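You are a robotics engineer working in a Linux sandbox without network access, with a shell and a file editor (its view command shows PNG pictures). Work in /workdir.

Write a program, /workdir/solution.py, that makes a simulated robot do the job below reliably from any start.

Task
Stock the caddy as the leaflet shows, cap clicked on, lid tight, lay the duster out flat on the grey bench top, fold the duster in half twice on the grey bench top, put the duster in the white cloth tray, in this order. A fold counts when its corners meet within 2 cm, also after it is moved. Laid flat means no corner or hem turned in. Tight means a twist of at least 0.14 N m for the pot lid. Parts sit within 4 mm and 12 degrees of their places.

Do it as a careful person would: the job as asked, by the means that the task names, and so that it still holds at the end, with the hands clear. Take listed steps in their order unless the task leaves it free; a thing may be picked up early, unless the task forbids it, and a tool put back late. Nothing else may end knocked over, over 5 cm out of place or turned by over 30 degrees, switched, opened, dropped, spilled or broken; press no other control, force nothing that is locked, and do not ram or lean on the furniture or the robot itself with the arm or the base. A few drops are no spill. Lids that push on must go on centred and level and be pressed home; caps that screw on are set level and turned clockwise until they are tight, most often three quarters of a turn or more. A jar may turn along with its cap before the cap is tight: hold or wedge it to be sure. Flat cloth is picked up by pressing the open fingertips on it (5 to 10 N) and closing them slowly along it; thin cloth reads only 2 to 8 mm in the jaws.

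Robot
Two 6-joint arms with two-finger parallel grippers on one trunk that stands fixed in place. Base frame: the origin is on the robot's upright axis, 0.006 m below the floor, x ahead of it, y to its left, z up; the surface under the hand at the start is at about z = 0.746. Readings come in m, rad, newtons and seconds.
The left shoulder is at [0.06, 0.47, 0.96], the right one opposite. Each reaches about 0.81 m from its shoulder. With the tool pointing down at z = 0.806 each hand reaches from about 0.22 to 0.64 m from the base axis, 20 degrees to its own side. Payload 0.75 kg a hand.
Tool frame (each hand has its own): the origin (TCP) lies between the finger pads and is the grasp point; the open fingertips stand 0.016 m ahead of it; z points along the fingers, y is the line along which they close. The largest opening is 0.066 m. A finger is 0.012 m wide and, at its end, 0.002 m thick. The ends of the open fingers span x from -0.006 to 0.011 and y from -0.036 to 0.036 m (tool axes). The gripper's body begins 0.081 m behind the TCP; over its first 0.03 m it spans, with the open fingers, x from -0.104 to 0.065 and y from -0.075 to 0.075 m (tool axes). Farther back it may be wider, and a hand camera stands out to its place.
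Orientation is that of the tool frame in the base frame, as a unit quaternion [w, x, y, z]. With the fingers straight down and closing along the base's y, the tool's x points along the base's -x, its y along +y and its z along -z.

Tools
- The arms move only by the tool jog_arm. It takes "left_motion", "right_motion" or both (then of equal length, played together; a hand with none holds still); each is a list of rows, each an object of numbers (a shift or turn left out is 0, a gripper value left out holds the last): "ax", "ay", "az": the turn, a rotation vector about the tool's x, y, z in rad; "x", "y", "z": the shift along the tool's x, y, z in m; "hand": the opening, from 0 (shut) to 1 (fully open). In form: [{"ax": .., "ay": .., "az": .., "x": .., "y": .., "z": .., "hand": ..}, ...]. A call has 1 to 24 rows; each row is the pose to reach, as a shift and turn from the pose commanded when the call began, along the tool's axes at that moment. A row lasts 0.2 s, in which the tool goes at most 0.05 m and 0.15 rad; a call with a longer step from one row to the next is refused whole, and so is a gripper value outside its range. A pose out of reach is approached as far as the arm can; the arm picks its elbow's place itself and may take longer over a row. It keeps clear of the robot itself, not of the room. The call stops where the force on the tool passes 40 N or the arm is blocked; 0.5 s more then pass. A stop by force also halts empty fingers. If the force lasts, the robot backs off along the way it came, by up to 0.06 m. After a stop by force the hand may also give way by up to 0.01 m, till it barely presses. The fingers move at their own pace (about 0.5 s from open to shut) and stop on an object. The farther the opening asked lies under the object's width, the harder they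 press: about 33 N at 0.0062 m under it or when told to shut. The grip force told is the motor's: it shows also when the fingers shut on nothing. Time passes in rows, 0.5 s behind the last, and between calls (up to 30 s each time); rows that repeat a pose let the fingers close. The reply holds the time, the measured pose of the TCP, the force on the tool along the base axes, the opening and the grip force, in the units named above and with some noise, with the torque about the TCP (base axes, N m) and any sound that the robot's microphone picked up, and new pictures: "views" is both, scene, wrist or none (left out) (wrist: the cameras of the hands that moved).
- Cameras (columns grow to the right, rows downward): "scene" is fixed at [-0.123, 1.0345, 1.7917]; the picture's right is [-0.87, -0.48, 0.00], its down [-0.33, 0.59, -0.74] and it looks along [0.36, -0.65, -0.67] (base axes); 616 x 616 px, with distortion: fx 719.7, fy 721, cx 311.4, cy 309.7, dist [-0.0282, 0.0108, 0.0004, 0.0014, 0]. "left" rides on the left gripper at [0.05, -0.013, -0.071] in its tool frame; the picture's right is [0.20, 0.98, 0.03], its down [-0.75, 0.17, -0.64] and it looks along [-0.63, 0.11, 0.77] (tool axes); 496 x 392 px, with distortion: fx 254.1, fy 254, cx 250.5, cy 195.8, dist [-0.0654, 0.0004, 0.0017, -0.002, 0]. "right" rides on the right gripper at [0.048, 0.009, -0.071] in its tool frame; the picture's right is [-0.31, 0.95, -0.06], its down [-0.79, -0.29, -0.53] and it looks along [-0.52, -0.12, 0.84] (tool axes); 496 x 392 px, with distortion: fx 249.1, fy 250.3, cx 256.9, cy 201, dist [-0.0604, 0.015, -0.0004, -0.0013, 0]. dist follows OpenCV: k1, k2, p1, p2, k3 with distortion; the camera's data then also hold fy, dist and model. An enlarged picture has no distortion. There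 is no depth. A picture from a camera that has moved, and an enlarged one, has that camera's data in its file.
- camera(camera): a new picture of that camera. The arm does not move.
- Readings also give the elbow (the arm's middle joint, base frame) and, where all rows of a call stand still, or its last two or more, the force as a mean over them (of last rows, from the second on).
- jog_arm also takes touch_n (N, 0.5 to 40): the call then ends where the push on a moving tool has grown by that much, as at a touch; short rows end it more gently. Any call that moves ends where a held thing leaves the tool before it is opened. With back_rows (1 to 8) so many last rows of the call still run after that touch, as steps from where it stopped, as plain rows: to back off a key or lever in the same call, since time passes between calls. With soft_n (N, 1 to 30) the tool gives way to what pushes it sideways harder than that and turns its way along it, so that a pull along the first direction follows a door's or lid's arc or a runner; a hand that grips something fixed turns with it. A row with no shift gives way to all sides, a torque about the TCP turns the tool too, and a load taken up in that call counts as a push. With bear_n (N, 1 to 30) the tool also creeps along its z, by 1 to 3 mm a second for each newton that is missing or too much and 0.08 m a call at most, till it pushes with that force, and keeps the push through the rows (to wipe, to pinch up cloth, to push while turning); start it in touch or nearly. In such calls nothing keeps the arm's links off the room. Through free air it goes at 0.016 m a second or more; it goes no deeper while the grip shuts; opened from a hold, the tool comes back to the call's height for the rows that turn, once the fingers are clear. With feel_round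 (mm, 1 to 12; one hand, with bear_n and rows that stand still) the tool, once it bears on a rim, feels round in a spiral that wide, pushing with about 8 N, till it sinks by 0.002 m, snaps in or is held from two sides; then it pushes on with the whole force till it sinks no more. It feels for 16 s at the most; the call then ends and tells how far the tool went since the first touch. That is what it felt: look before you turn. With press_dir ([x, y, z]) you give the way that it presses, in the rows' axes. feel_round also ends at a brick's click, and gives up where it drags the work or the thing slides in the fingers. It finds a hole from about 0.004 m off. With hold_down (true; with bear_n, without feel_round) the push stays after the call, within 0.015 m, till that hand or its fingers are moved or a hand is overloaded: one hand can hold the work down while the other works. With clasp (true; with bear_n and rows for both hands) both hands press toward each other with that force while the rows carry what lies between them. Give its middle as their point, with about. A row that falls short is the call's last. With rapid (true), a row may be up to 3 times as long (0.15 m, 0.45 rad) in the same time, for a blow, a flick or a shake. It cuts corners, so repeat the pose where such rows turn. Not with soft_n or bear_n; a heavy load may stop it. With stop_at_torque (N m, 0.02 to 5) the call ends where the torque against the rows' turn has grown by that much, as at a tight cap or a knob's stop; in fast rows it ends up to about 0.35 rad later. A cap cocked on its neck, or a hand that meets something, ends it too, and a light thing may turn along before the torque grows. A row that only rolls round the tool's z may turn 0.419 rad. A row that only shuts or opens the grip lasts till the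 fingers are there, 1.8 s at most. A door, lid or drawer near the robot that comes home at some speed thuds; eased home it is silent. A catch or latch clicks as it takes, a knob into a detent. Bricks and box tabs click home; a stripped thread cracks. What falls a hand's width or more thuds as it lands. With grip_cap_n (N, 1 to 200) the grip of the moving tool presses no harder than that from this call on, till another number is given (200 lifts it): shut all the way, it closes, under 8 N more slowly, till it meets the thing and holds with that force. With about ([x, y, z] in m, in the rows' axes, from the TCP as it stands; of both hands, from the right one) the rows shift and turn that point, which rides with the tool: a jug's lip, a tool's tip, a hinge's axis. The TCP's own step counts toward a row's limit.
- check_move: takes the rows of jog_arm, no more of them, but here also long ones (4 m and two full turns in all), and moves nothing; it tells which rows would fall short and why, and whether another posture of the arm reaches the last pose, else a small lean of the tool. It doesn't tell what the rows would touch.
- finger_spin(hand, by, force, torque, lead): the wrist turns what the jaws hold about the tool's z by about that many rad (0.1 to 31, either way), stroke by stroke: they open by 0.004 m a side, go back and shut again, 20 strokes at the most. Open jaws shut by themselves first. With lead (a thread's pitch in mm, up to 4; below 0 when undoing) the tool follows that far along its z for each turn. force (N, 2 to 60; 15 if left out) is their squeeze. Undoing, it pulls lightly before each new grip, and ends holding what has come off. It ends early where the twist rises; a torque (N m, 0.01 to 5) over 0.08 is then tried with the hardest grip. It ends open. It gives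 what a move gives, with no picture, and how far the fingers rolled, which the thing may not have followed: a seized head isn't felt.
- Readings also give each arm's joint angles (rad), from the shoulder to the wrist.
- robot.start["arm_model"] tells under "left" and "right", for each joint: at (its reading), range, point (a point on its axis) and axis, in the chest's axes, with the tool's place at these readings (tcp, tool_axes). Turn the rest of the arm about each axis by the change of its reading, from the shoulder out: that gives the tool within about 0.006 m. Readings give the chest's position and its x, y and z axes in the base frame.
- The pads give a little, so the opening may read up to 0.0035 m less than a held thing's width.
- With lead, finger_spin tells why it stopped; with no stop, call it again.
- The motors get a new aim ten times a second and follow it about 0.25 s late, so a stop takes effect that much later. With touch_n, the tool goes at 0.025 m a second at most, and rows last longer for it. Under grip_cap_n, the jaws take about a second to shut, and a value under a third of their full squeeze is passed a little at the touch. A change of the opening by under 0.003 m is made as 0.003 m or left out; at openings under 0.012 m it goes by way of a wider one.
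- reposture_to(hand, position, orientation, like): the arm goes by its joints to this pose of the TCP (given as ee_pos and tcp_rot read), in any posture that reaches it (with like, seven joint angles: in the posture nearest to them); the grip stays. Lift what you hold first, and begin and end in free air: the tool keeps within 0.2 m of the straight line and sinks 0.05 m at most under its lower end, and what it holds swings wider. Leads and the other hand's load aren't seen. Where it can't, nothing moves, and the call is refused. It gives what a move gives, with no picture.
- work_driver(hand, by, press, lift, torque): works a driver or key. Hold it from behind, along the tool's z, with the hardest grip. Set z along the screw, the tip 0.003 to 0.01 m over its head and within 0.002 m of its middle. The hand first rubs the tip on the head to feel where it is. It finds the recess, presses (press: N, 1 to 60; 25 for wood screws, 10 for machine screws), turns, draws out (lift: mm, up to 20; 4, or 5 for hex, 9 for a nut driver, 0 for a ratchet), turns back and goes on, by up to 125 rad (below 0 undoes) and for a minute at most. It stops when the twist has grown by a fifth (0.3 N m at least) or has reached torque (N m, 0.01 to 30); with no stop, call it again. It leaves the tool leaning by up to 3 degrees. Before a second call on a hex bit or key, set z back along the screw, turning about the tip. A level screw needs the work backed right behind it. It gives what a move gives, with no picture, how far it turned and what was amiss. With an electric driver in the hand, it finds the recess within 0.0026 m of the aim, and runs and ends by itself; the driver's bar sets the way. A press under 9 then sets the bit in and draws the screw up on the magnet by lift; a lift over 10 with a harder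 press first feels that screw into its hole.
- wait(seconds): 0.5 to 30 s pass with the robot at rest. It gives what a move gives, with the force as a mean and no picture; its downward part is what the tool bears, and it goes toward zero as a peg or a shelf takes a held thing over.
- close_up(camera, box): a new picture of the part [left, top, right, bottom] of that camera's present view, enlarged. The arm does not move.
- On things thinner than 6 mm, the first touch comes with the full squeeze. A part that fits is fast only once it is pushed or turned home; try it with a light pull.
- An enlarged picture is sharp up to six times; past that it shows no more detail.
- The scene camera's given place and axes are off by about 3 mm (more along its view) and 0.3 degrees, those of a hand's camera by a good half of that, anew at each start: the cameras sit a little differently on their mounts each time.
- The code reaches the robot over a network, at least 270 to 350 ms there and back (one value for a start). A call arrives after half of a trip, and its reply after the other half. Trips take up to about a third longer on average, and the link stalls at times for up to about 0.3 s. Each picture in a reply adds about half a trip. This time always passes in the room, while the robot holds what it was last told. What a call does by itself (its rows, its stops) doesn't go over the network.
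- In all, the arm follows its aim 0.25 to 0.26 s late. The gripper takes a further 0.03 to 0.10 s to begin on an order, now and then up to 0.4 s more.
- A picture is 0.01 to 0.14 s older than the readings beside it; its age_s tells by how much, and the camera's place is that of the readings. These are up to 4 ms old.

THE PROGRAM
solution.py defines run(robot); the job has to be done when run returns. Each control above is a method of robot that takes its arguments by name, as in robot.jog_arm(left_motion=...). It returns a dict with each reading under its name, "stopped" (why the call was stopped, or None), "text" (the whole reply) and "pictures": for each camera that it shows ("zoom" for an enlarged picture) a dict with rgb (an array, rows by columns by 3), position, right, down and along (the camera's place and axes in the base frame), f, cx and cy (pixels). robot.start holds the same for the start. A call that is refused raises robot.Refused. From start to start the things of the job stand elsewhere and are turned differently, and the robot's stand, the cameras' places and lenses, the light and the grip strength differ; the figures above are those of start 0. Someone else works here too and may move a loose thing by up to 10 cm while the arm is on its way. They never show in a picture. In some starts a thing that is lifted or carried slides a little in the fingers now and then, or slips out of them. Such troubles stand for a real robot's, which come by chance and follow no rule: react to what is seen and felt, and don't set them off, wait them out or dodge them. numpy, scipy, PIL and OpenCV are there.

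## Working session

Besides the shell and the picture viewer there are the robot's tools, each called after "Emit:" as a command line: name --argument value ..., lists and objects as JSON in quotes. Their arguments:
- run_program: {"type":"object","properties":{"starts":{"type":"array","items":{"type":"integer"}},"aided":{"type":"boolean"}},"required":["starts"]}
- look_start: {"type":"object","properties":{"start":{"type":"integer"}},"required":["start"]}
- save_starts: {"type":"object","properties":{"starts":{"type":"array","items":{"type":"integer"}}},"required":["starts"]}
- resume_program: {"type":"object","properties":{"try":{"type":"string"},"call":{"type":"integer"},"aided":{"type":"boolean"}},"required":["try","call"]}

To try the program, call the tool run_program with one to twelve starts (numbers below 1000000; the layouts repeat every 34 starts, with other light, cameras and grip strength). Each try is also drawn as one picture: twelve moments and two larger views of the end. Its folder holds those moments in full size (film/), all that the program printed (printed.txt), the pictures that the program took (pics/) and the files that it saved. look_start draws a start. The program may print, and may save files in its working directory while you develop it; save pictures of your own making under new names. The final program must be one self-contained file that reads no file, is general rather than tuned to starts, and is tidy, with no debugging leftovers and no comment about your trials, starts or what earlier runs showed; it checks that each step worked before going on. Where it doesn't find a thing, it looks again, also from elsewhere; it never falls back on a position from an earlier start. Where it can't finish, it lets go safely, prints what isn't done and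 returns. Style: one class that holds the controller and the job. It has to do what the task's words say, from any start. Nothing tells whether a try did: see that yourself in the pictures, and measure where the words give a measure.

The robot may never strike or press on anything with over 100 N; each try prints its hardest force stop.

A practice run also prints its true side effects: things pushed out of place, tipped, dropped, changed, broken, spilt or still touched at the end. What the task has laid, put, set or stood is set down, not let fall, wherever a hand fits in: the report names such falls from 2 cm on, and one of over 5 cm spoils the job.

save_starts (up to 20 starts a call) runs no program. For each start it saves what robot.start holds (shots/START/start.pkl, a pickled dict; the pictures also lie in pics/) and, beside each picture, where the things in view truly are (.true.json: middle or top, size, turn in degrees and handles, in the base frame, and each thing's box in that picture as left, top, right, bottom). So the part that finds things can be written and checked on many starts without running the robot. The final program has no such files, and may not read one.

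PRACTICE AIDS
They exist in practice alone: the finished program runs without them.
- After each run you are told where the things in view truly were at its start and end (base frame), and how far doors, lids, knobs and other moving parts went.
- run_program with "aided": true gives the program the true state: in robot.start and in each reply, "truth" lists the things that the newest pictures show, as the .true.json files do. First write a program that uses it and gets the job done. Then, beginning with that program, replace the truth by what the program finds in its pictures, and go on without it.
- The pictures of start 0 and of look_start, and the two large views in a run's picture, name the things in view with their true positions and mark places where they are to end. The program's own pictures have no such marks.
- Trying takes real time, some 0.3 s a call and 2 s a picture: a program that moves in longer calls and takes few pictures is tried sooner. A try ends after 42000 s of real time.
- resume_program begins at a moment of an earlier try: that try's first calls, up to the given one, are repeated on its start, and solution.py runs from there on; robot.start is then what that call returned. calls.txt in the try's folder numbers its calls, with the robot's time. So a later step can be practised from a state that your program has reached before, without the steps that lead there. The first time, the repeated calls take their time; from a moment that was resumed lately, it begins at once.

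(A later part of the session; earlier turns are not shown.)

```bash
cd /workdir && export PYTHONPATH=$PYTHONPATH:. && cat > tmp/e1.py <<'EOF'
from dev.ed import *
sub('50_find.py','if score > 0.2 and not self.lines_tray','if score > 0.2 * 0.6 ** (self.mishaps * (name != "stone")) and not self.lines_tray')
sub('50_find.py','''        if views:
            self.track_rest(views, anew=True)''','''        return not views or self.track_rest(views, anew=True)''')
sub('50_find.py','''for bars that lie near a place."""''','''for bars that lie near a place; gives False if the tool rest is seen not to be there."""''')
sub('50_find.py','''        if score > 0.3:
            self.place["rest"] = frame
''','''        if score > 0.3:
            self.place["rest"] = frame
        return score > 0.3
''')
sub('50_find.py','''if it shows in some close views."""
        if "rest" not in self.place:
            return
''','''by some close views; gives whether it shows in them."""
        if "rest" not in self.place:
            return False
''')
sub('50_find.py','''    def search(self, name, camera, view):''','''    def refute(self, name):
        """Forget a thing's place, which a closer look has shown to be wrong."""
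        self.refuted.append((name, self.place.pop(name)))

    def credit(self, name, frame):
        """What is left of the belief in a thing's place after the looks that have refuted it."""
        return 0.6 ** sum(name == other and length((frame - wrong)[:3, 3]) < 0.07 for other, wrong in self.refuted)

    def search(self, name, camera, view):''')
sub('50_find.py','''[(score * (0.55 if self.shows_other(name, view, guess) else 1.0), guess)''','''[(score * self.credit(name, guess) * (0.55 if self.shows_other(name, view, guess) else 1.0), guess)''')
sub('50_find.py','''                best = max(best, self.confirm(name, camera, guess), key=lambda entry: entry[0])
                self.note('   first', score)  #D
''','''                self.note('   first', score)  #D
                score, frame = self.confirm(name, camera, guess)
                best = max(best, (score * self.credit(name, frame), frame), key=lambda entry: entry[0])
''')
sub('30_control.py','''        self.lost = {}
''','''        self.lost = {}
        self.refuted = []
''')
sub('70_cloth.py','''                del self.place["tray"]
''','''                self.refute("tray")
''')
put('90_job.py','locate','''
    def locate(self, name):
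        """Find a thing whose place is not known."""
        bars = [bar for bar in BARS if bar not in self.seated]
        if name not in BARS:
            self.survey([name], self.lost.get(name, self.bench[:3, 3]), 9 + 5 * self.mishaps)
        elif name in self.lost:
            self.find_bars(bars, self.lost.pop(name))
        else:
            if "rest" not in self.place:
                self.locate("rest")
            near = self.place["rest"][:3, 3]
            if not self.find_bars(bars, near) and name not in self.place:
                self.place = {thing: frame for thing, frame in self.place.items() if thing not in bars}
                self.refute("rest")
            elif name not in self.place and self.mishaps:
                self.find_bars([name], near + 0.13 * heading(2.4 * self.mishaps))
        if name not in self.place:
            raise RuntimeError(f"the {name} was not found")
''')
sub('/workdir/dev/harness.py',"self.__dict__.setdefault('lost', {});","self.__dict__.setdefault('lost', {}); self.__dict__.setdefault('refuted', []);")
EOF
python tmp/e1.py; python build.py -; python tmp/seq.py '133_*' | cut -c1-400; python tmp/gap.py '133_*' | cut -c1-200; rm -f tmp/o.png; python tmp/show.py 6 260 $(ls runs/133_start138/fit_*_cloth.jpg | sort -t_ -k3 -n | head -30)
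```

```text
UNKNOWN in_tool
unused: {'work'} set()
133_start136 >421:30/271 p>430:53/213 p>439:61/181 lS>463:97/39 rLf>488:100/1* >539:52/267 sw>549:52/267 >599:26/442 >604:26/442 >614:27/441 >627:26/441
133_start138 >489:27/269 p>498:42/257 p>507:49/269 nL>534:83/98 lSf>563:100/-1* p>572:98/15 p>581:91/63 fSf>612:100/-0* rLf>648:99/18 fLf>678:99/12 lSf>714:99/17 nSf>743:98/49 lLf>779:96/49 nLf>809:93/93 nLf>839:93/116 fSf>870:93/67 nLf>900:97/59 nLf>930:96/83 p>939:96/77 fLf>970:97/56 nLf>1004:97/52 nLf>1033:95/49 fLf>1069:97/39 nLf>1099:98/61 fLf>1129:97/44 nLf>1158:100/46 nLf>1197:98/43 nLf>123
133_start139 >428:30/276 p>437:49/212 p>446:65/195 nS>473:83/75 fLf>497:85/106 nLf>523:99/28 nLf>553:99/25 nLf>583:98/25 fLf>613:98/32 nLf>643:100/24 nLf>673:99/11 >733:51/270 sw>743:51/270 >793:25/436 >798:25/436 >808:26/436 >821:26/437
133_start140 >373:36/249 p>382:50/196 p>391:63/188 nS>418:84/66 fLf>444:91/62 nLf>471:97/13 fLf>501:99/9* >552:50/260 sw>562:50/261 >613:26/435 >618:26/435 >628:26/433 >641:26/434
133_start141 >445:32/256 p>454:46/232 p>463:61/228 nS>484:70/129 lSf>507:84/73 rLf>540:99/8* >591:51/268 sw>601:51/268 >652:26/442 >657:26/442 >667:26/442 >680:26/443
133_start142 >485:24/310 p>494:43/198 p>503:53/158 p>512:65/177 nL>538:98/12 >589:51/268 sw>599:51/269 >649:25/436 >654:25/436 >664:26/437 >677:27/433
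133_start143 >407:31/239 p>416:71/125 p>425:79/118 lS>454:98/30 lLf>489:85/77 nSf>526:90/69 fLf>561:98/16 >627:51/269 sw>637:50/270 >688:26/440 >693:26/440 >703:26/439 >716:26/439
133_start144 
133_start146 
133_start147 >437:30/281 p>446:58/185 p>455:66/186 nL>481:87/81 nLf>505:97/25 fLf>537:99/9* rSf>572:99/41 rLf>607:98/32 fLf>638:98/17 >697:51/270 sw>708:50/270 >758:26/439 >763:26/439 >773:26/439 >786:26/439
133_start167 >452:30/284 p>461:53/183 p>470:60/184 nS>501:86/57 nLf>530:98/8* >583:50/267 sw>593:51/267 sw>603:51/268 >661:26/440 >666:26/440 >675:26/440 >684:26/439 >697:26/438
133_start189 >510:29/268 p>519:42/261 p>528:58/195 nL>555:94/25 fLf>579:98/9* >630:51/267 sw>640:51/267 >701:26/442 >706:26/442 >715:26/443 >728:25/442
133_start136 f1 539 [363 140 360 140 d5] far 0,-8 near 3,0 max 8
     sw 549 [363 140 360 141 d5] far 0,-6 near 3,0 max 7
     f2 599 [178 145 182 146 d5] 1,-5 0,0 3,2 z[1 2 5 9] max 11 11 10 T13
133_start139 f1 733 [363 141 358 138 d8] far 0,-2 near 2,0 max 6
     sw 743 [361 143 358 138 d9] far 0,-2 near 0,0 max 5
     f2 793 [174 145 180 147 d5] 0,0 7,-2 5,-7 z[ 1  2  8 20] max 21 21 18 T20
133_start140 f1 552 [361 138 358 132 d6] far 3,-8 near 5,4 max 13
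     sw 562 [358 138 358 134 d7] far 4,-7 near 4,5 max 12
     f2 613 [179 144 178 146 d9] 5,-7 -9,7 -2,-1 z[ 0  6  5 10] max 21 21 22 T20
133_start141 f1 591 [362 141 357 139 d5] far 2,-3 near 3,0 max 4
     sw 601 [363 142 356 139 d5] far 2,-2 near 4,0 max 5
     f2 652 [177 144 180 148 d7] 1,-1 -2,1 4,-3 z[ 0  1  4 12] max 13 13 11 T15
133_start142 f1 589 [361 140 357 138 d8] far 0,-3 near 4,5 max 13
     sw 599 [363 141 361 137 d8] far -1,-2 near 3,5 max 12
     f2 649 [180 143 180 146 d7] -1,0 0,-7 4,-12 z[ 1  3  9 13] max 18 18 16 T16
133_start143 f1 627 [364 141 358 137 d8] far -2,-8 near 2,-1 max 9
     sw 637 [363 143 351 136 d7] far -2,-8 near 0,-1 max 9
     f2 688 [181 150 175 145 d10] -2,-5 0,5 6,0 z[1 3 4 6] max 11 11 12 T11
133_start147 f1 697 [362 136 357 140 d6] far 2,-5 near 1,0 max 5
     sw 708 [359 138 356 140 d6] far -2,4 near -2,0 max 5
     f2 758 [179 144 178 145 d6] -2,3 2,0 0,1 z[ 5  5 12 12] max 9 9 9 T10
133_start167 f1 583 [358 140 359 135 d6] far -1,-5 near 4,-1 max 5
     f1 593 [355 138 351 139 d5] far -2,-4 near 4,1 max 5
     sw 603 [359 139 356 138 d5] far -2,-5 near 3,1 max 6
     f2 661 [177 143 176 147 d11] -2,-1 0,4 3,1 z[1 3 6 6] max 8 8 8 9 T11
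133_start189 f1 630 [363 139 359 141 d5] far -4,1 near 0,-6 max 7
     sw 640 [357 141 365 143 d7] far -5,2 near 0,-5 max 6
     f2 701 [175 149 187 145 d14] -8,3 0,-1 -1,1 z[ 2  2  6 15] max 15 15 13 T18
f1 9 mean [ 0.1 -4.8  3.2  0.5] sd [2.7 3.2 1.7 3.2]
sw 9 mean [-0.9 -3.2  1.8  0.9] sd [2.7 4.3 2.5 3.1]
f2 9 mean [-1.  -1.8 -0.1  0.8  2.6 -2. ] sd [3.6 3.8 4.  4.2 3.1 4.7]
```

View /workdir/tmp/o.png

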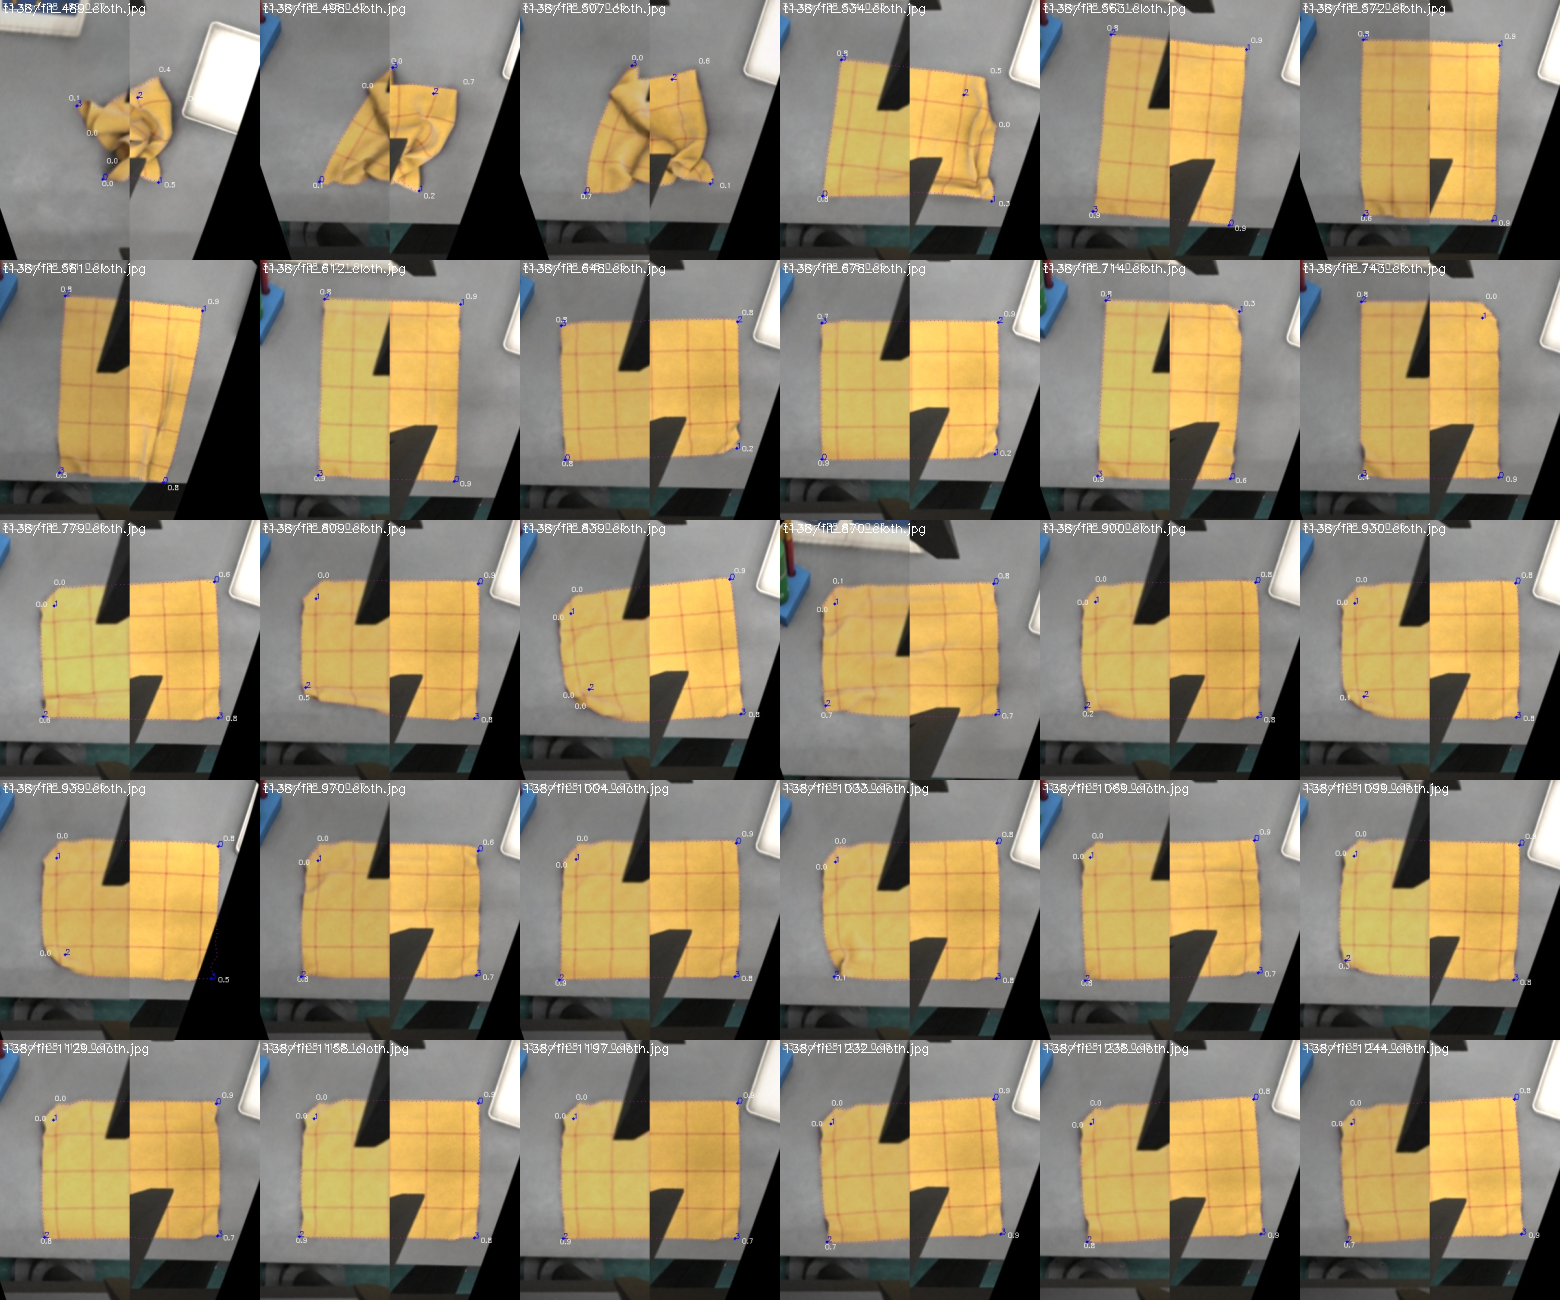

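```bash
cd /workdir; wc -l src/*.py; cat src/70_cloth.py
```

```text
   311 src/10_head.py
   470 src/20_vision.py
   196 src/30_control.py
   109 src/35_plan.py
   244 src/40_look.py
   196 src/50_find.py
   561 src/60_stock.py
   903 src/70_cloth.py
   129 src/90_job.py
  3119 total

    # ------------------------------------------------------------ room for the duster

    def towed(self, name, shift):
        """Where the caddy comes to stand when it is towed by the can or the pot's lid; it swings in behind them."""
        hitch, caddy = self.seat(name)[:3, 3], self.place["caddy"]
        swerve = wrap(bearing(shift) - bearing(hitch - caddy[:3, 3])) * (1 - np.exp(-length(shift) / 0.14))
        return shifted(hinge(about_z(swerve), hitch) @ caddy, shift)

    def towing(self, name, shift):
        """How to tow the caddy by the can or the pot's lid: (tool pose, opening) or None."""
        hand, here, skip = self.stocker, self.place["caddy"], (name, SEATS[name][0])
        holds = [self.best_hold(hand, (name, grip_of(TOW_AT[name], lean)), skip) for lean in LEANS]
        self.move_caddy(self.towed(name, shift))
        options = [(ease + later - 0.5 * np.arccos(-tool[2, 2]), tool, width) for ease, tool, width in filter(None, holds)
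                   for later in [self.ease(hand, shifted(tool, shift), width, skip)] if later is not None
                   and joint_room(self.posture(hand, shifted(tool, shift + TOW_LAG * unit(shift)))) > -0.06
                   and np.abs(self.posture(hand, tool) - self.posture(hand, shifted(tool, shift))).max() < 1.3]
        self.move_caddy(here)
        return max(options, key=lambda option: option[0])[1:] if options else None

    def tow_caddy(self, name, shift, tool, width):
        hand, before = self.stocker, self.seat(name)[:3, 3]
        if self.caddy_home is None:
            self.caddy_home = self.place["caddy"]
        self.travel(hand, self.posture(hand, shifted(tool, 0.085 * UP)), width)
        self.track_caddy(self.look(hand, self.caddy_corners()))
        tool = shifted(tool, self.seat(name)[:3, 3] - before)
        self.approach(hand, tool, (0.01, 0.0))
        self.close_on(hand, name, self.seat(name))
        self.held[hand] = None
        self.lost["caddy"] = self.place["caddy"][:3, 3]
        self.slide(hand, shifted(tool, shift + TOW_LAG * unit(shift)), 0.01, touching=True)
        self.note('towed', name, shift, (self.tool(hand) - shifted(tool, shift))[:3, 3] * 1000, self.force(hand))  #D
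        self.move_caddy(self.towed(name, shift))
        self.slide(hand, self.tool(hand), touching=True)
        self.set_jaws(hand, width)
        self.slide(hand, self.within_reach(hand, self.tool(hand)[:3, :3], self.tips(hand)[:3, 3] + 0.09 * UP, True))
        self.refind_caddy()
        del self.lost["caddy"]
        self.note('   now', self.place["caddy"][:3, 3], [(n, self.true(n)['centre'][2], self.true(n)['tilt'], self.true(n)['yaw']) for n in ('can', 'oil', 'cap', 'lid', 'pot', 'caddy') if self.true(n)])  #D

    def tows(self):
        """The tows that keep the caddy on the bench and clear of the other things: (part to hold, shift)."""
        others = set(self.place) - {"caddy", "duster", *self.seated}
        hitches = ["can"] * ("can" in self.seated) + ["lid"] * bool(self.lid_turn)

        def gaps(caddy):
            edge = even_ring(self.caddy_corners(caddy)[:4], 0.02)
            return np.array([self.bench_margin(edge).min(), *(distance_to(thing, self.place[thing], edge).min() for thing in others)])

        least = np.clip(gaps(self.place["caddy"]) - 0.005, 0.008, 0.03)
        for name, way in itertools.product(hitches, np.arange(-5, 6) * 0.15):
            for far in np.arange(0.04, 0.33, 0.03):
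                shift = far * np.sign(HOLES[SEATS[name][0]][0]) * heading(bearing(self.place["caddy"][:, 0]) + way)
                if (gaps(self.towed(name, shift)) < least).any():
                    break
                yield name, shift

    def tow_toward(self, astray):
        """Tow the caddy to where it is least astray, if that is much better than where it stands."""
        tows = sorted((tow for tow in self.tows() if astray(self.towed(*tow)) < astray(self.place["caddy"]) - 0.02),
                      key=lambda tow: astray(self.towed(*tow)))
        tow = next(((*tow, *towing) for tow in tows[:20] for towing in [self.towing(*tow)] if towing), None)
        if tow:
            self.tow_caddy(*tow)

    def draw_near(self, name):
        """Tow the caddy so that a part's seat comes into easier reach."""
        spot = carry(inverse(self.place["caddy"]), self.seat(name)[:3, 3])
        self.tow_toward(lambda caddy: abs(length(flat(carry(caddy, spot) - SHOULDER[self.stocker])) - 0.6))

    def choose_site(self, tows):
        """Choose where the duster is to lie flat; gives the tow that makes room for it there, or None."""
        sites = np.array([pose(about_z(yaw), spot) for yaw in np.arange(-3, 4) * 0.1
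                          for spot in level_grid(np.array([0.44, -0.02, self.level]), 0.15, 0.015).reshape(-1, 3)
                          if abs(spot[0] - 0.44) < 0.07])

        def placed(points):
            return np.vstack(points) @ sites[:, :3, :3].transpose(0, 2, 1) + sites[:, None, :3, 3] + 0.003 * UP

        def crowding(name, frame, points, enough):
            gaps = distance_to(name, frame, points.reshape(-1, 3)).reshape(len(sites), -1).min(1)
            return np.maximum(enough - gaps, 0) ** 2 + 4 * np.maximum(0.025 - gaps, 0) ** 2

        rims = placed([even_ring(box_corners(size)[:4], 0.0447) + 0.02 * (size[0] > size[1]) * EX
                       for size in (DUSTER_SIZE, DUSTER_SIZE[[1, 0, 2]], 0.4 * DUSTER_SIZE)])
        laid = placed([even_ring(box_corners(DUSTER_SIZE + 0.016 * EX)[:4], 0.024) - 0.014 * EX])
        fingers, wrists = (placed([(x, SENSE[hand] * y, 0) for x in (-0.09, -0.035, 0.02, 0.075) for hand in HANDS]) for y in (0.215, 0.25))
        reach = length(flat(placed([(0.11, -0.145 * SENSE[hand], 0) for hand in HANDS]) - list(SHOULDER.values()))).max(1)
        crowded = (sum(weight * crowding(name, self.place[name], points, enough)
                       for weight, points, enough in ((0.6, rims, 0.06), (0.6, fingers, 0.06), (5, laid, 0.025))
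                       for name in ("tray", "rest", "leaflet") if name in self.place)
                   + 2 * np.maximum(0.035 - self.bench_margin(rims).min(1), 0) ** 2 + 0.5 * np.maximum(reach - 0.58, 0) ** 2
                   + 3 * np.maximum(0.265 - rims[..., 0].min(1), 0) ** 2)
        options = []
        for name, shift in [("can", np.zeros(3)), *tows]:
            caddy = self.towed(name, shift)
            total = crowded + 0.6 * crowding("caddy", caddy, rims, 0.11) + 0.6 * crowding("caddy", caddy, wrists, 0.1)
            cost = 0.0004 * shift.any() + 0.002 * length(shift) + 0.001 * length(caddy[:3, 0] - self.place["caddy"][:3, 0])
            options.append((total.min() + cost, name, shift, sites[total.argmin()]))
        for cost, name, shift, self.site in sorted(options, key=lambda option: option[0]):
            self.note('site', cost * 1e3, shift, self.site[:3, 3], bearing(self.site[:, 0]))  #D
            if not shift.any():
                return None
            towing = self.towing(name, shift)
            if towing:
                return name, shift, *towing

    def clear_site(self):
        """Choose where the duster is to be spread, and draw the caddy aside while it is in the way."""
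        self.park(self.caddy_corners())
        self.find_tray()
        for left in range(3, -1, -1):
            tow = self.choose_site(self.tows() if left else ())
            if not tow:
                return
            self.tow_caddy(*tow)

    def return_caddy(self):
        """Draw the caddy back to where it stood before it was towed."""
        for _ in range(0 if self.caddy_home is None else 3):
            self.tow_toward(lambda caddy: length(self.caddy_corners(caddy) - self.caddy_corners(self.caddy_home)).mean())

    # ------------------------------------------------------------ handling cloth

    def cloth_chart(self, views, grid):
        """For places on the bench: 1 where the duster shows, -1 where a view shows bare ground, else 0."""
        cloth, bare = 0.0, 0.0
        for view in views:
            share, (_, saturation, value) = tint(view, "cloth").copy(), cv2.split(view["hsv"])
            for name in {"rest", "oil", "rod", "brush"} & set(self.place):
                hull = cv2.convexHull(project(view, self.extent(name, margin=0.004)).clip(-9999, 9999).astype(np.int32))
                cv2.fillConvexPoly(share, hull * (np.abs(hull).max() < 9999), 0)
            pixels, printed = project(view, grid), self.on_leaflet(view, grid.reshape(-1, 3)).reshape(grid.shape[:-1])
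            cloth = np.maximum(cloth, sample(share, pixels) * ~printed)
            bare = np.maximum(bare, sample(cv2.erode(ramp(value, 0.64, 0.76) * ramp(saturation, 0.28, 0.18), np.ones((3, 3))), pixels))
        return cloth * (self.bench_margin(grid) > -0.04) * (1 - bare) - bare

    def see_duster(self):
        """The duster's rim on the bench, as both hands' cameras see it from above; each sees what the other's fingers hide."""
        for half in (0.3, 0.45, 0.45, 0.3):
            centre, goals = flat(self.place["duster"][:3, 3]) + self.level * UP, {}
            apart = 0.125 if self.hangs and not self.pulls else 0.08
            for hand, aside in zip(HANDS, centre + [(-0.135, apart, 0.0), (0.015, -apart, 0.0)]):
                q = self.outlook(hand, aside, 0.4, SENSE[hand] * np.pi / 2 - bearing(aside - SHOULDER[hand]))
                goals[hand] = self.resting_posture(hand) if q is None else q
            self.go(goals, dict.fromkeys(HANDS, OPENING))
            views, grid = [self.look(hand) for hand in HANDS], level_grid(centre, half, 0.0015)
            rim = rim_of(np.maximum(self.cloth_chart(views, grid + 0.002 * UP), 0), grid)
            if rim is not None:
                self.place["duster"] = pose(self.place["duster"][:3, :3], (rim.min(0) + rim.max(0)) / 2)
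                if length(self.place["duster"][:3, 3] - centre) < 0.08:
                    self.cloth_note(views, rim)  #D
                    return rim
        raise RuntimeError("the duster was not found")

    def tips(self, hand):
        """The pose of the fingertips."""
        return self.tool(hand) @ pose(np.eye(3), TIPS)

    def next_posture(self, hand, tips, last):
        """The posture a step from the last that has the fingertips at a pose, turned from it as little as the joints allow."""
        def misfit(q):
            return six_of(inverse(tips) @ self.tool(hand, q) @ pose(np.eye(3), TIPS)) * np.repeat([1.0, 100.0], 3)

        q, last = self.posture(hand, tips @ pose(np.eye(3), -TIPS)), np.clip(last, *SWEEP_RANGE)
        low, high = np.clip([last - 0.3, last + 0.3], *SWEEP_RANGE)
        return q if ((low < q) & (q < high)).all() else least_squares(misfit, last, bounds=(low, high), ftol=1e-4).x

    def joint_rows(self, rows):
        """The joint paths that take the fingertips through rows of stances."""
        paths = {hand: [] for hand in rows[0]}
        for stances, (hand, path) in itertools.product(rows, paths.items()):
            path.append(self.next_posture(hand, stances[hand], [self.q[hand], *path][-1]))
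        return paths

    def sweep_rows(self, stops, step):
        """The stances, row by row, that take the fingertips of one or both hands in step through some poses."""
        stops = [{hand: self.tips(hand) for hand in stops[0]}, *stops]
        moves = np.array([[six_of(inverse(a[hand]) @ b[hand]) for hand in a] for a, b in zip(stops, stops[1:])])
        rows = np.r_[0, np.cumsum(np.maximum(length(moves[..., :3]) / 0.12, length(moves[..., 3:]) / step).max(1) + 1e-6)]
        parts = np.interp(self.eased(rows[-1]) * rows[-1], rows, range(len(rows)))
        return [{hand: between(stops[i][hand], stops[i + 1][hand], part - i) for hand in stops[0]}
                for part in parts for i in [min(int(part), len(moves) - 1)]]

    def sweep(self, stops, step=0.02, widths=None, touching=True):
        self.follow(self.joint_rows(self.sweep_rows(stops, step)), widths, touching)

    def stances(self, hand, spot, ways, moves=()):
        """Poses of fingertips that stand level round a spot, close along one of some ways and can make some moves.

        Gives (merit, the pose and those that it moves to), the best first.
        """
        options = []
        for way, flip, lean in itertools.product(np.atleast_2d(ways), (-1, 1), np.arange(-6, 7) * 0.14):
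            path = [move @ pose(pointing_down(bearing(way) + flip * np.pi / 2, lean), spot) for move in (np.eye(4), *moves)]
            tools = [tips @ pose(np.eye(3), -TIPS) for tips in path]
            eases = list(itertools.takewhile(lambda ease: ease is not None, (self.ease(hand, tool, 0.05, ()) for tool in tools)))
            if len(eases) == len(tools) and np.abs(np.diff([self.posture(hand, tool) for tool in tools], axis=0)).max(initial=0) < 2.6:
                options.append((np.mean(eases) - 0.6 * abs(lean) - 0.3 * SENSE[hand] * path[0][1, 0], path))
        return sorted(options, key=lambda option: -option[0])

    def postures(self, stances):
        return {hand: self.posture(hand, tips @ pose(np.eye(3), -TIPS)) for hand, tips in stances.items()}

    def pair_up(self, options):
        """The best stances of both hands that keep them apart: (merit, poses) or None."""
        for pair in sorted(itertools.product(*options.values()), key=lambda pair: -pair[0][0] - pair[1][0])[:400]:
            stops = [dict(zip(options, stop)) for stop in zip(pair[0][1], pair[1][1])]
            if all(self.hand_gap(self.postures(stop)) > 0.025 for stop in stops):
                return pair[0][0] + pair[1][0], stops[0]
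        return None

    def press(self, rows, widths, force):
        """Take the fingertips through rows of stances and openings while they bear on the bench."""
        aims = {hand: self.lead(hand, path) + [self.strain(hand, q, force * ramp(i, -1, 1)) for i, q in enumerate(path)]
                for hand, path in self.joint_rows(rows).items()}
        self.play(aims, dict.fromkeys(aims, widths))

    def stroke(self, stances, widths, force, outward=None):
        """Move the fingertips along the cloth: both alike, or the outward one while the other stays."""
        self.press([self.raised(stances, 0.0, outward, width / 2) for width in widths], widths, force)

    def holds_cloth(self, hand):
        return 0.00125 < self.width(hand) < 0.02

    def check_hold(self, hands):
        if not all(map(self.holds_cloth, hands)):
            raise RuntimeError("the duster slipped out of the fingers")

    @staticmethod
    def raised(stances, height, moves=None, part=1.0):
        return {hand: shifted(tips, height * UP + part * (moves or {}).get(hand, 0.0)) for hand, tips in stances.items()}

    def standby(self, hand):
        """A posture that leaves the site to the other arm."""
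< truncated lines 249-665 >
... = (0, 0, 255); im[best, ::4] = (255, 0, 0); cv2.imwrite(f'fit_{self.n:03d}_ruck.jpg', cv2.resize(im.transpose(1, 0, 2)[::-1, :, ::-1], None, fx=2, fy=2))  #D
        self.note('   ruck', hand, along[best], foot[best], room[best], self.own())  #D
        return along[best], foot[best] * abs(eye[1]) / (eye[2] - foot[best]), room[best]

    def finger_covered(self, hand):
        """Whether cloth lies on the tip of a hand's lower finger."""
        spots = [(0.002, -SENSE[hand] * self.width(hand) / 2, -back) for back in np.arange(0.0, 0.009, 0.001)]
        view = self.look(hand)
        self.note('   covered', hand, sample(tint(view, "cloth"), project(view, carry(self.tips(hand), spots)))); self.draw(view, lambda eye: [(np.array(spots),)], self.tips(hand), 'tip')  #D
        return sample(tint(view, "cloth"), project(view, carry(self.tips(hand), spots))).mean() > 0.5

    def enter_ruck(self, hand, stance, corner):
        """Take a hand off the ruck that it has raised and put a finger under it; a ruck that is too low is raised more."""
        for again in range(4):
            if again:
                self.hover_over(self.raised({hand: stance}, 0.06), OPENING, True)
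                self.raise_rucks({hand: stance}, {hand: corner}, 0.018 + 0.004 * again)
            self.sweep([self.raised({hand: self.tips(hand)}, 0.05)], 0.015, touching=False)
            outlook = self.side_path({hand: corner}, ENTRY[:2])
            self.hover_over(outlook[0], ENTRY[0, 3], True)
            self.sweep(outlook[1:], 0.012, touching=False)
            along, inward, height = self.find_ruck(hand, corner)
            if height > 0.004:
                entry = self.side_path({hand: corner}, ENTRY[2:-1] + [along - ENTRY[2, 0], inward] @ np.eye(2, 7))
                for stop in entry[:3]:
                    self.sweep([stop], 0.012, touching=False)
                    self.note('   near', (self.tips(hand) - stop[hand])[:3, 3] * 1000, self.force(hand))  #D
                self.sweep(entry[3:], 0.006)
                if self.finger_covered(hand):
                    return True
                self.sweep(entry[-2::-1], 0.012)
        return False

    def take_side(self, hand, corner):
        """Slide the finger that is under the duster's side to a corner, and shut the hand if it gets there.

        Gives the corner as it has come to lie and how far it stands out beyond the fingers.
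        """
        for left in (1, 0):
            self.sweep(self.side_path({hand: corner}, ENTRY[-1:]), 0.008)
            end = self.overhang(hand, corner)
            self.note('   slid', hand, end, self.own())  #D
            if end < END_INSET + 0.008 or not left:
                break
            corner = corner @ pose(np.eye(3), max(END_INSET - end, -0.025) * EX)
        if end < END_INSET + 0.016:
            self.side_stroke({hand: corner}, np.linspace(ENTRY[-1], self.arc()[0], 8))
        return corner, end

    def holds_layers(self, hand):
        """Whether a hand holds every layer of the duster: after the first fold, more than it held for that one."""
        if not self.holds_cloth(hand):
            return False
        width = np.mean([self.width(hand)] + [self.call("wait", seconds=0.5)[hand + "_grip_width"] for _ in range(3)])
        self.note('   layers', hand, width)  #D
        if not self.folds:
            self.ply = min(self.ply, max(width, 0.0016))
        return not self.folds or width > self.ply + 0.0003 - 0.0001 * self.pulls

    def take_sides(self, rim):
        """Take the duster's near corners from the sides, one hand after the other, so that one always holds it in place.

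        Gives how each hand's own camera sees the duster shifted, the corners and how far they stand out; or None.
        """
        corners, near, ends = self.corners_of(rim, -1), {}, {}
        middle = between(*corners.values(), 0.5)

        def keeps_to_its_half(hand, tips):
            return (SENSE[hand] * carry(inverse(middle) @ tips, hand_points(OPENING) - TIPS)[:, 1]).max() < -0.008

        pair = self.pair_up({hand: [option for option in self.stances(hand, carry(corner, [0.13, 0.014 * SENSE[hand], 0]), corner[:3, 0])
                                    if keeps_to_its_half(hand, option[1][0])] for hand, corner in corners.items()})
        if not pair:
            raise RuntimeError("the duster's sides are out of reach")
        stances = self.take_aim(pair[1], rim)
        aims = {hand: tips @ inverse(pair[1][hand]) for hand, tips in stances.items()}
        self.raise_rucks(stances, corners, 0.022 - 0.004 * self.folds)
        for hand in HANDS:
            if self.enter_ruck(hand, stances[hand], aims[hand] @ corners[hand]):
                near[hand], ends[hand] = self.take_side(hand, aims[hand] @ corners[hand])
            if not self.holds_layers(hand):
                self.pulls += 1
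                for other, corner in near.items():
                    self.leave_sides({other: corner}, self.arc()[0] + self.width(other) * np.eye(7)[3])
                self.note('NO GRIP', hand)  #D
                return self.sweep([self.raised({other: self.tips(other) for other in HANDS}, 0.05)], touching=False)
        return aims, near, ends

    def leave_sides(self, corners, stop):
        """Open the hands at a stop and draw them out to the sides."""
        self.side_stroke(corners, stop + LEAVING[:3])
        self.sweep(self.side_path(corners, stop + LEAVING[3:]), 0.012, touching=False)

    def overhang(self, hand, corner):
        """How far the duster's end stands out beyond the finger that is under it near a corner."""
        finger = flat(carry(self.tips(hand), -SENSE[hand] * self.width(hand) / 2 * EY)) + (self.level + 0.005) * UP
        beyond = np.arange(0.08, 0.0, -0.001)
        grid = carry(pose(corner[:3, :3], finger), np.outer(np.arange(0, 0.022, 0.002), SENSE[hand] * EY) - beyond[:, None, None] * EX)
        covered = np.median(self.cloth_chart([self.look(hand)], grid), 1) > 0.3
        return beyond[covered.argmax()] if covered.any() else 0.0

    def fold(self, rim):
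        """Take the duster's near end from both sides and turn it over onto the far end."""
        arc, grips = self.arc(), self.take_sides(rim)
        if not grips:
            return
        aims, near, ends = grips
        for hand in HANDS: self.note('GRIP', hand, self.width(hand), ends[hand], self.in_tool(hand))  #D
        for done, lifted in ((0, 2), (2, 6)):
            self.sweep(self.side_path(near, arc[done + 1:lifted + 1]), 0.014)
            if not all(map(self.holds_cloth, HANDS)):
                self.note('NO HOLD', lifted)  #D
                self.sweep(self.side_path(near, arc[lifted - 1::-1]), 0.014)
                return self.leave_sides(near, arc[0])
        _, drawn, offset = FOLDS[self.folds]
        far = {hand: aims[hand] @ corner @ pose(np.eye(3), offset - (arc[-1, 0] + ends[hand]) * EX)
               for hand, corner in self.track(self.corners_of(rim - 0.8 * drawn * near["left"][:3, 0], 1)).items()}
        self.place["duster"] = between(*far.values(), 0.5) @ pose(about_z(-np.pi / (2 - self.folds)), (0.75 * DUSTER_SIZE[self.folds] - drawn) * EX)
        self.folds, self.pulls = self.folds + 1, 0
        self.sweep(self.side_path(far, arc[7:]), 0.013)
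        self.snap('down', self.place["duster"][:3, 3], (0.3, 0.38, 0.1)); self.note('steeper', [[round(self.side_room(h, far[h], s)[1] * 10) for s in arc] for h in HANDS])  #D
        self.leave_sides(far, arc[-1])

    def fold_duster(self):
        """Lay the duster out flat and fold it twice; each look at it tells what is to be done next."""
        for _ in range(30):
            rim = self.see_duster()
            self.mark('seen')  #D
            folds = next((folds for folds in range(self.folds + 1) if self.lies_square(rim, folds)), None)
            if folds is None:
                self.spread(rim, DUSTER_SIZE[:2])
                continue
            self.folds, near = folds, self.corners_of(rim, -1)
            if folds == 2:
                return
            if (length((near["left"] - near["right"])[:, 3]) < 0.31) == folds and self.can_fold(near):
                self.fold(rim)
            elif folds:
                frame = self.frame_of(rim, self.place["duster"][:3, 0])
                self.swivel(rim, frame, self.folding_place(frame[:3, 3]))
            else:
                self.spread(rim, DUSTER_SIZE[1:2])
        raise RuntimeError("the duster is not folded")

    # ------------------------------------------------------------ putting away

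    def find_tray(self):
        """Take the tray's place and turn from above; gives the hand's view of it, or None if it is too far."""
        for _ in range(3):
            if "tray" not in self.place:
                self.locate("tray")
            guess = self.place["tray"][:3, 3]
            hand = self.nearer_hand(guess)
            if not self.hover(hand, guess, 0.39):
                return None
            view = self.look(hand)
            score, self.place["tray"] = match_tray(view, guess)
            self.note('tray', score, self.miss('tray', self.place["tray"])); self.draw(view, outline_of("tray"), self.place["tray"], 'tray')  #D
            if score < 0.3:
                self.refute("tray")
            elif length(self.place["tray"][:3, 3] - guess) < 0.05:
                return view
        raise RuntimeError("the tray was not found")

    def shove(self, rim, hand, goal):
        """Slide and turn the folded duster with one hand, as far toward a pose as the arm allows."""
        frame = self.frame_of(rim, self.place["duster"][:3, 0])
        step = six_of(inverse(frame) @ goal)
        for part in (1.0, 0.6, 0.3, 0.0):
            goal = frame @ nudge(step * [0, 0, part, 1, 1, 0])
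            moves = [between(frame, goal, part) @ inverse(frame) for part in (0.5, 1.0)]
            for _, path in self.stances(hand, frame[:3, 3], ANY_WAY, moves):
                stances = {hand: path[0]}
                self.take_aim(stances, rim)
                self.place["duster"] = goal
                return self.rub(stances, frame, goal, 0.06, 3.0)
        raise RuntimeError("the duster is out of reach")

    def towpath(self, nose, via):
        """The poses of the folded duster's nose as it is towed by way of a place into the middle of the tray."""
        middle = self.place["tray"][:3, 3]
        way = unit(middle - via)
        for _ in range(3):
            stops = np.array([nose[:3, 3], carry(nose, 0.04 * EX), via, middle + 0.077 * way])
            gone = np.r_[0, np.cumsum(length(np.diff(stops, axis=0)))]
            spots = np.transpose([np.interp(np.linspace(0, gone[-1], 40), gone, column) for column in stops.T])
            poses = [nose]
            for spot in spots[1:]:
                way = unit(spot - carry(poses[-1], -0.09 * EX))
                poses.append(pose(about_z(bearing(way)), spot))
        return poses

    def tow_duster(self, rim, hand):
        """Take the folded duster by its last crease and draw it over the rim into the tray."""
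        tray, frame = self.place["tray"], self.frame_of(rim, self.place["duster"][:3, 0])
        nose = frame @ pose(np.eye(3), (DUSTER_SIZE[1] / 4 - 0.036) * EX)
        vias = tray[:3, 3] + np.vstack([far * heading(np.arange(48) * np.pi / 24) for far in (0.06, 0.1, 0.15, 0.2)])
        paths = [self.towpath(nose, via) for via in vias
                 if length(flat(via - SHOULDER[hand])) < 0.72 and unit(tray[:3, 3] - via) @ unit(via - nose[:3, 3]) > -0.2]
        for path in sorted(paths, key=lambda path: abs(path[-1][:3, 0] @ tray[:3, 1]) + 30 * length(path[20][:3, 3] - path[19][:3, 3])):
            gone = np.arange(40) * length(path[20][:3, 3] - path[19][:3, 3])
            heights = np.minimum(0.016 + 0.7 * gone, np.interp(gone[::-1], (0.0, 0.012, 0.025, 0.045), (0.008, 0.045, 0.07, 0.09)))
            moves = [shifted(stop, height * UP) @ inverse(nose) for stop, height in zip(path, heights)]
            options = self.stances(hand, nose[:3, 3], nose[:3, 0], [shifted(stop, 0.04 * UP) @ inverse(nose) for stop in path[3::4]])
            if options:
                break
        else:
            raise RuntimeError("the tray is out of reach")
        self.note('tow', path[-1][:3, 0] @ tray[:3, 1], [p[:2, 3] for p in path[::13]], 'lean', np.arccos(-options[0][1][0][2, 2]))  #D
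        tips = shifted(self.take_aim({hand: options[0][1][0]}, rim)[hand], 0.005 * UP)
        self.pinch({hand: pose(turn(0.1 * nose[:3, 1]) @ tips[:3, :3], tips[:3, 3])}, 0.048, 3.0, {hand: nose[:3, 0]})
        self.snap('gripped', frame[:3, 3], (0.3, 0.2, 0.04))  #D
        self.place["duster"] = pose(path[-1][:3, :3], tray[:3, 3])
        self.sweep([{hand: move @ tips} for move in moves], 0.016)
        self.play({hand: [self.aim[hand]] * 3}, {hand: 0.03})
        self.sweep([self.raised({hand: self.tips(hand)}, 0.08)], touching=False)

    def see_in_tray(self):
        """The duster's rim as a hand's camera sees it from above, if its middle is in the tray."""
        view, middle = self.find_tray(), self.place["tray"][:3, 3] + TRAY_FLOOR * UP
        if view is None:
            raise RuntimeError("the tray is out of reach")
        grid = level_grid(middle + 0.008 * UP, 0.24, 0.0015)
        rim = rim_of(np.maximum(self.cloth_chart([view], grid), 0), grid - 0.008 * UP)
        if rim is not None: self.cloth_note([view], rim)  #D
        return rim if rim is not None and length(rim.mean(0) - middle) < 0.08 else None

    def put_away(self):
        """Turn the folded duster's last crease toward the tray, tow it in and slide it clear of the walls."""
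        self.find_tray()
        hand, tray = self.nearer_hand(self.place["tray"][:3, 3]), self.place["tray"]
        start = carry(self.site, [-0.01, -0.06 * SENSE[hand], 0])
        entry = min(carry(tray, [0.12 * EX, -0.12 * EX]), key=lambda end: length(end - start))
        start = pose(about_z(bearing(entry - start)), start)
        for attempt in range(8):
            rim = self.see_in_tray() if length(self.place["duster"][:3, 3] - tray[:3, 3]) < 0.1 else None
            if rim is not None:
                tray = self.place["tray"]
                self.note('in tray', outside_box(*carry(inverse(tray), rim).T[:2], TRAY_SIZE).max())  #D
                if outside_box(*carry(inverse(tray), rim).T[:2], TRAY_SIZE).max() < (0.0 if self.mishaps or attempt > 4 else -0.006):
                    return
                self.shove(rim, hand, tray @ pose(about_z(np.pi * (tray[:3, 0] @ self.place["duster"][:3, 0] < 0)), 0))
                continue
            rim = self.see_duster()
            miss = six_of(inverse(start) @ self.frame_of(rim, self.place["duster"][:3, 0]))
            if abs(miss[2]) < 0.3 and length(miss[3:]) < 0.04:
                self.tow_duster(rim, hand)
            else:
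                self.shove(rim, hand, start)
        raise RuntimeError("the duster is not in the tray")
```

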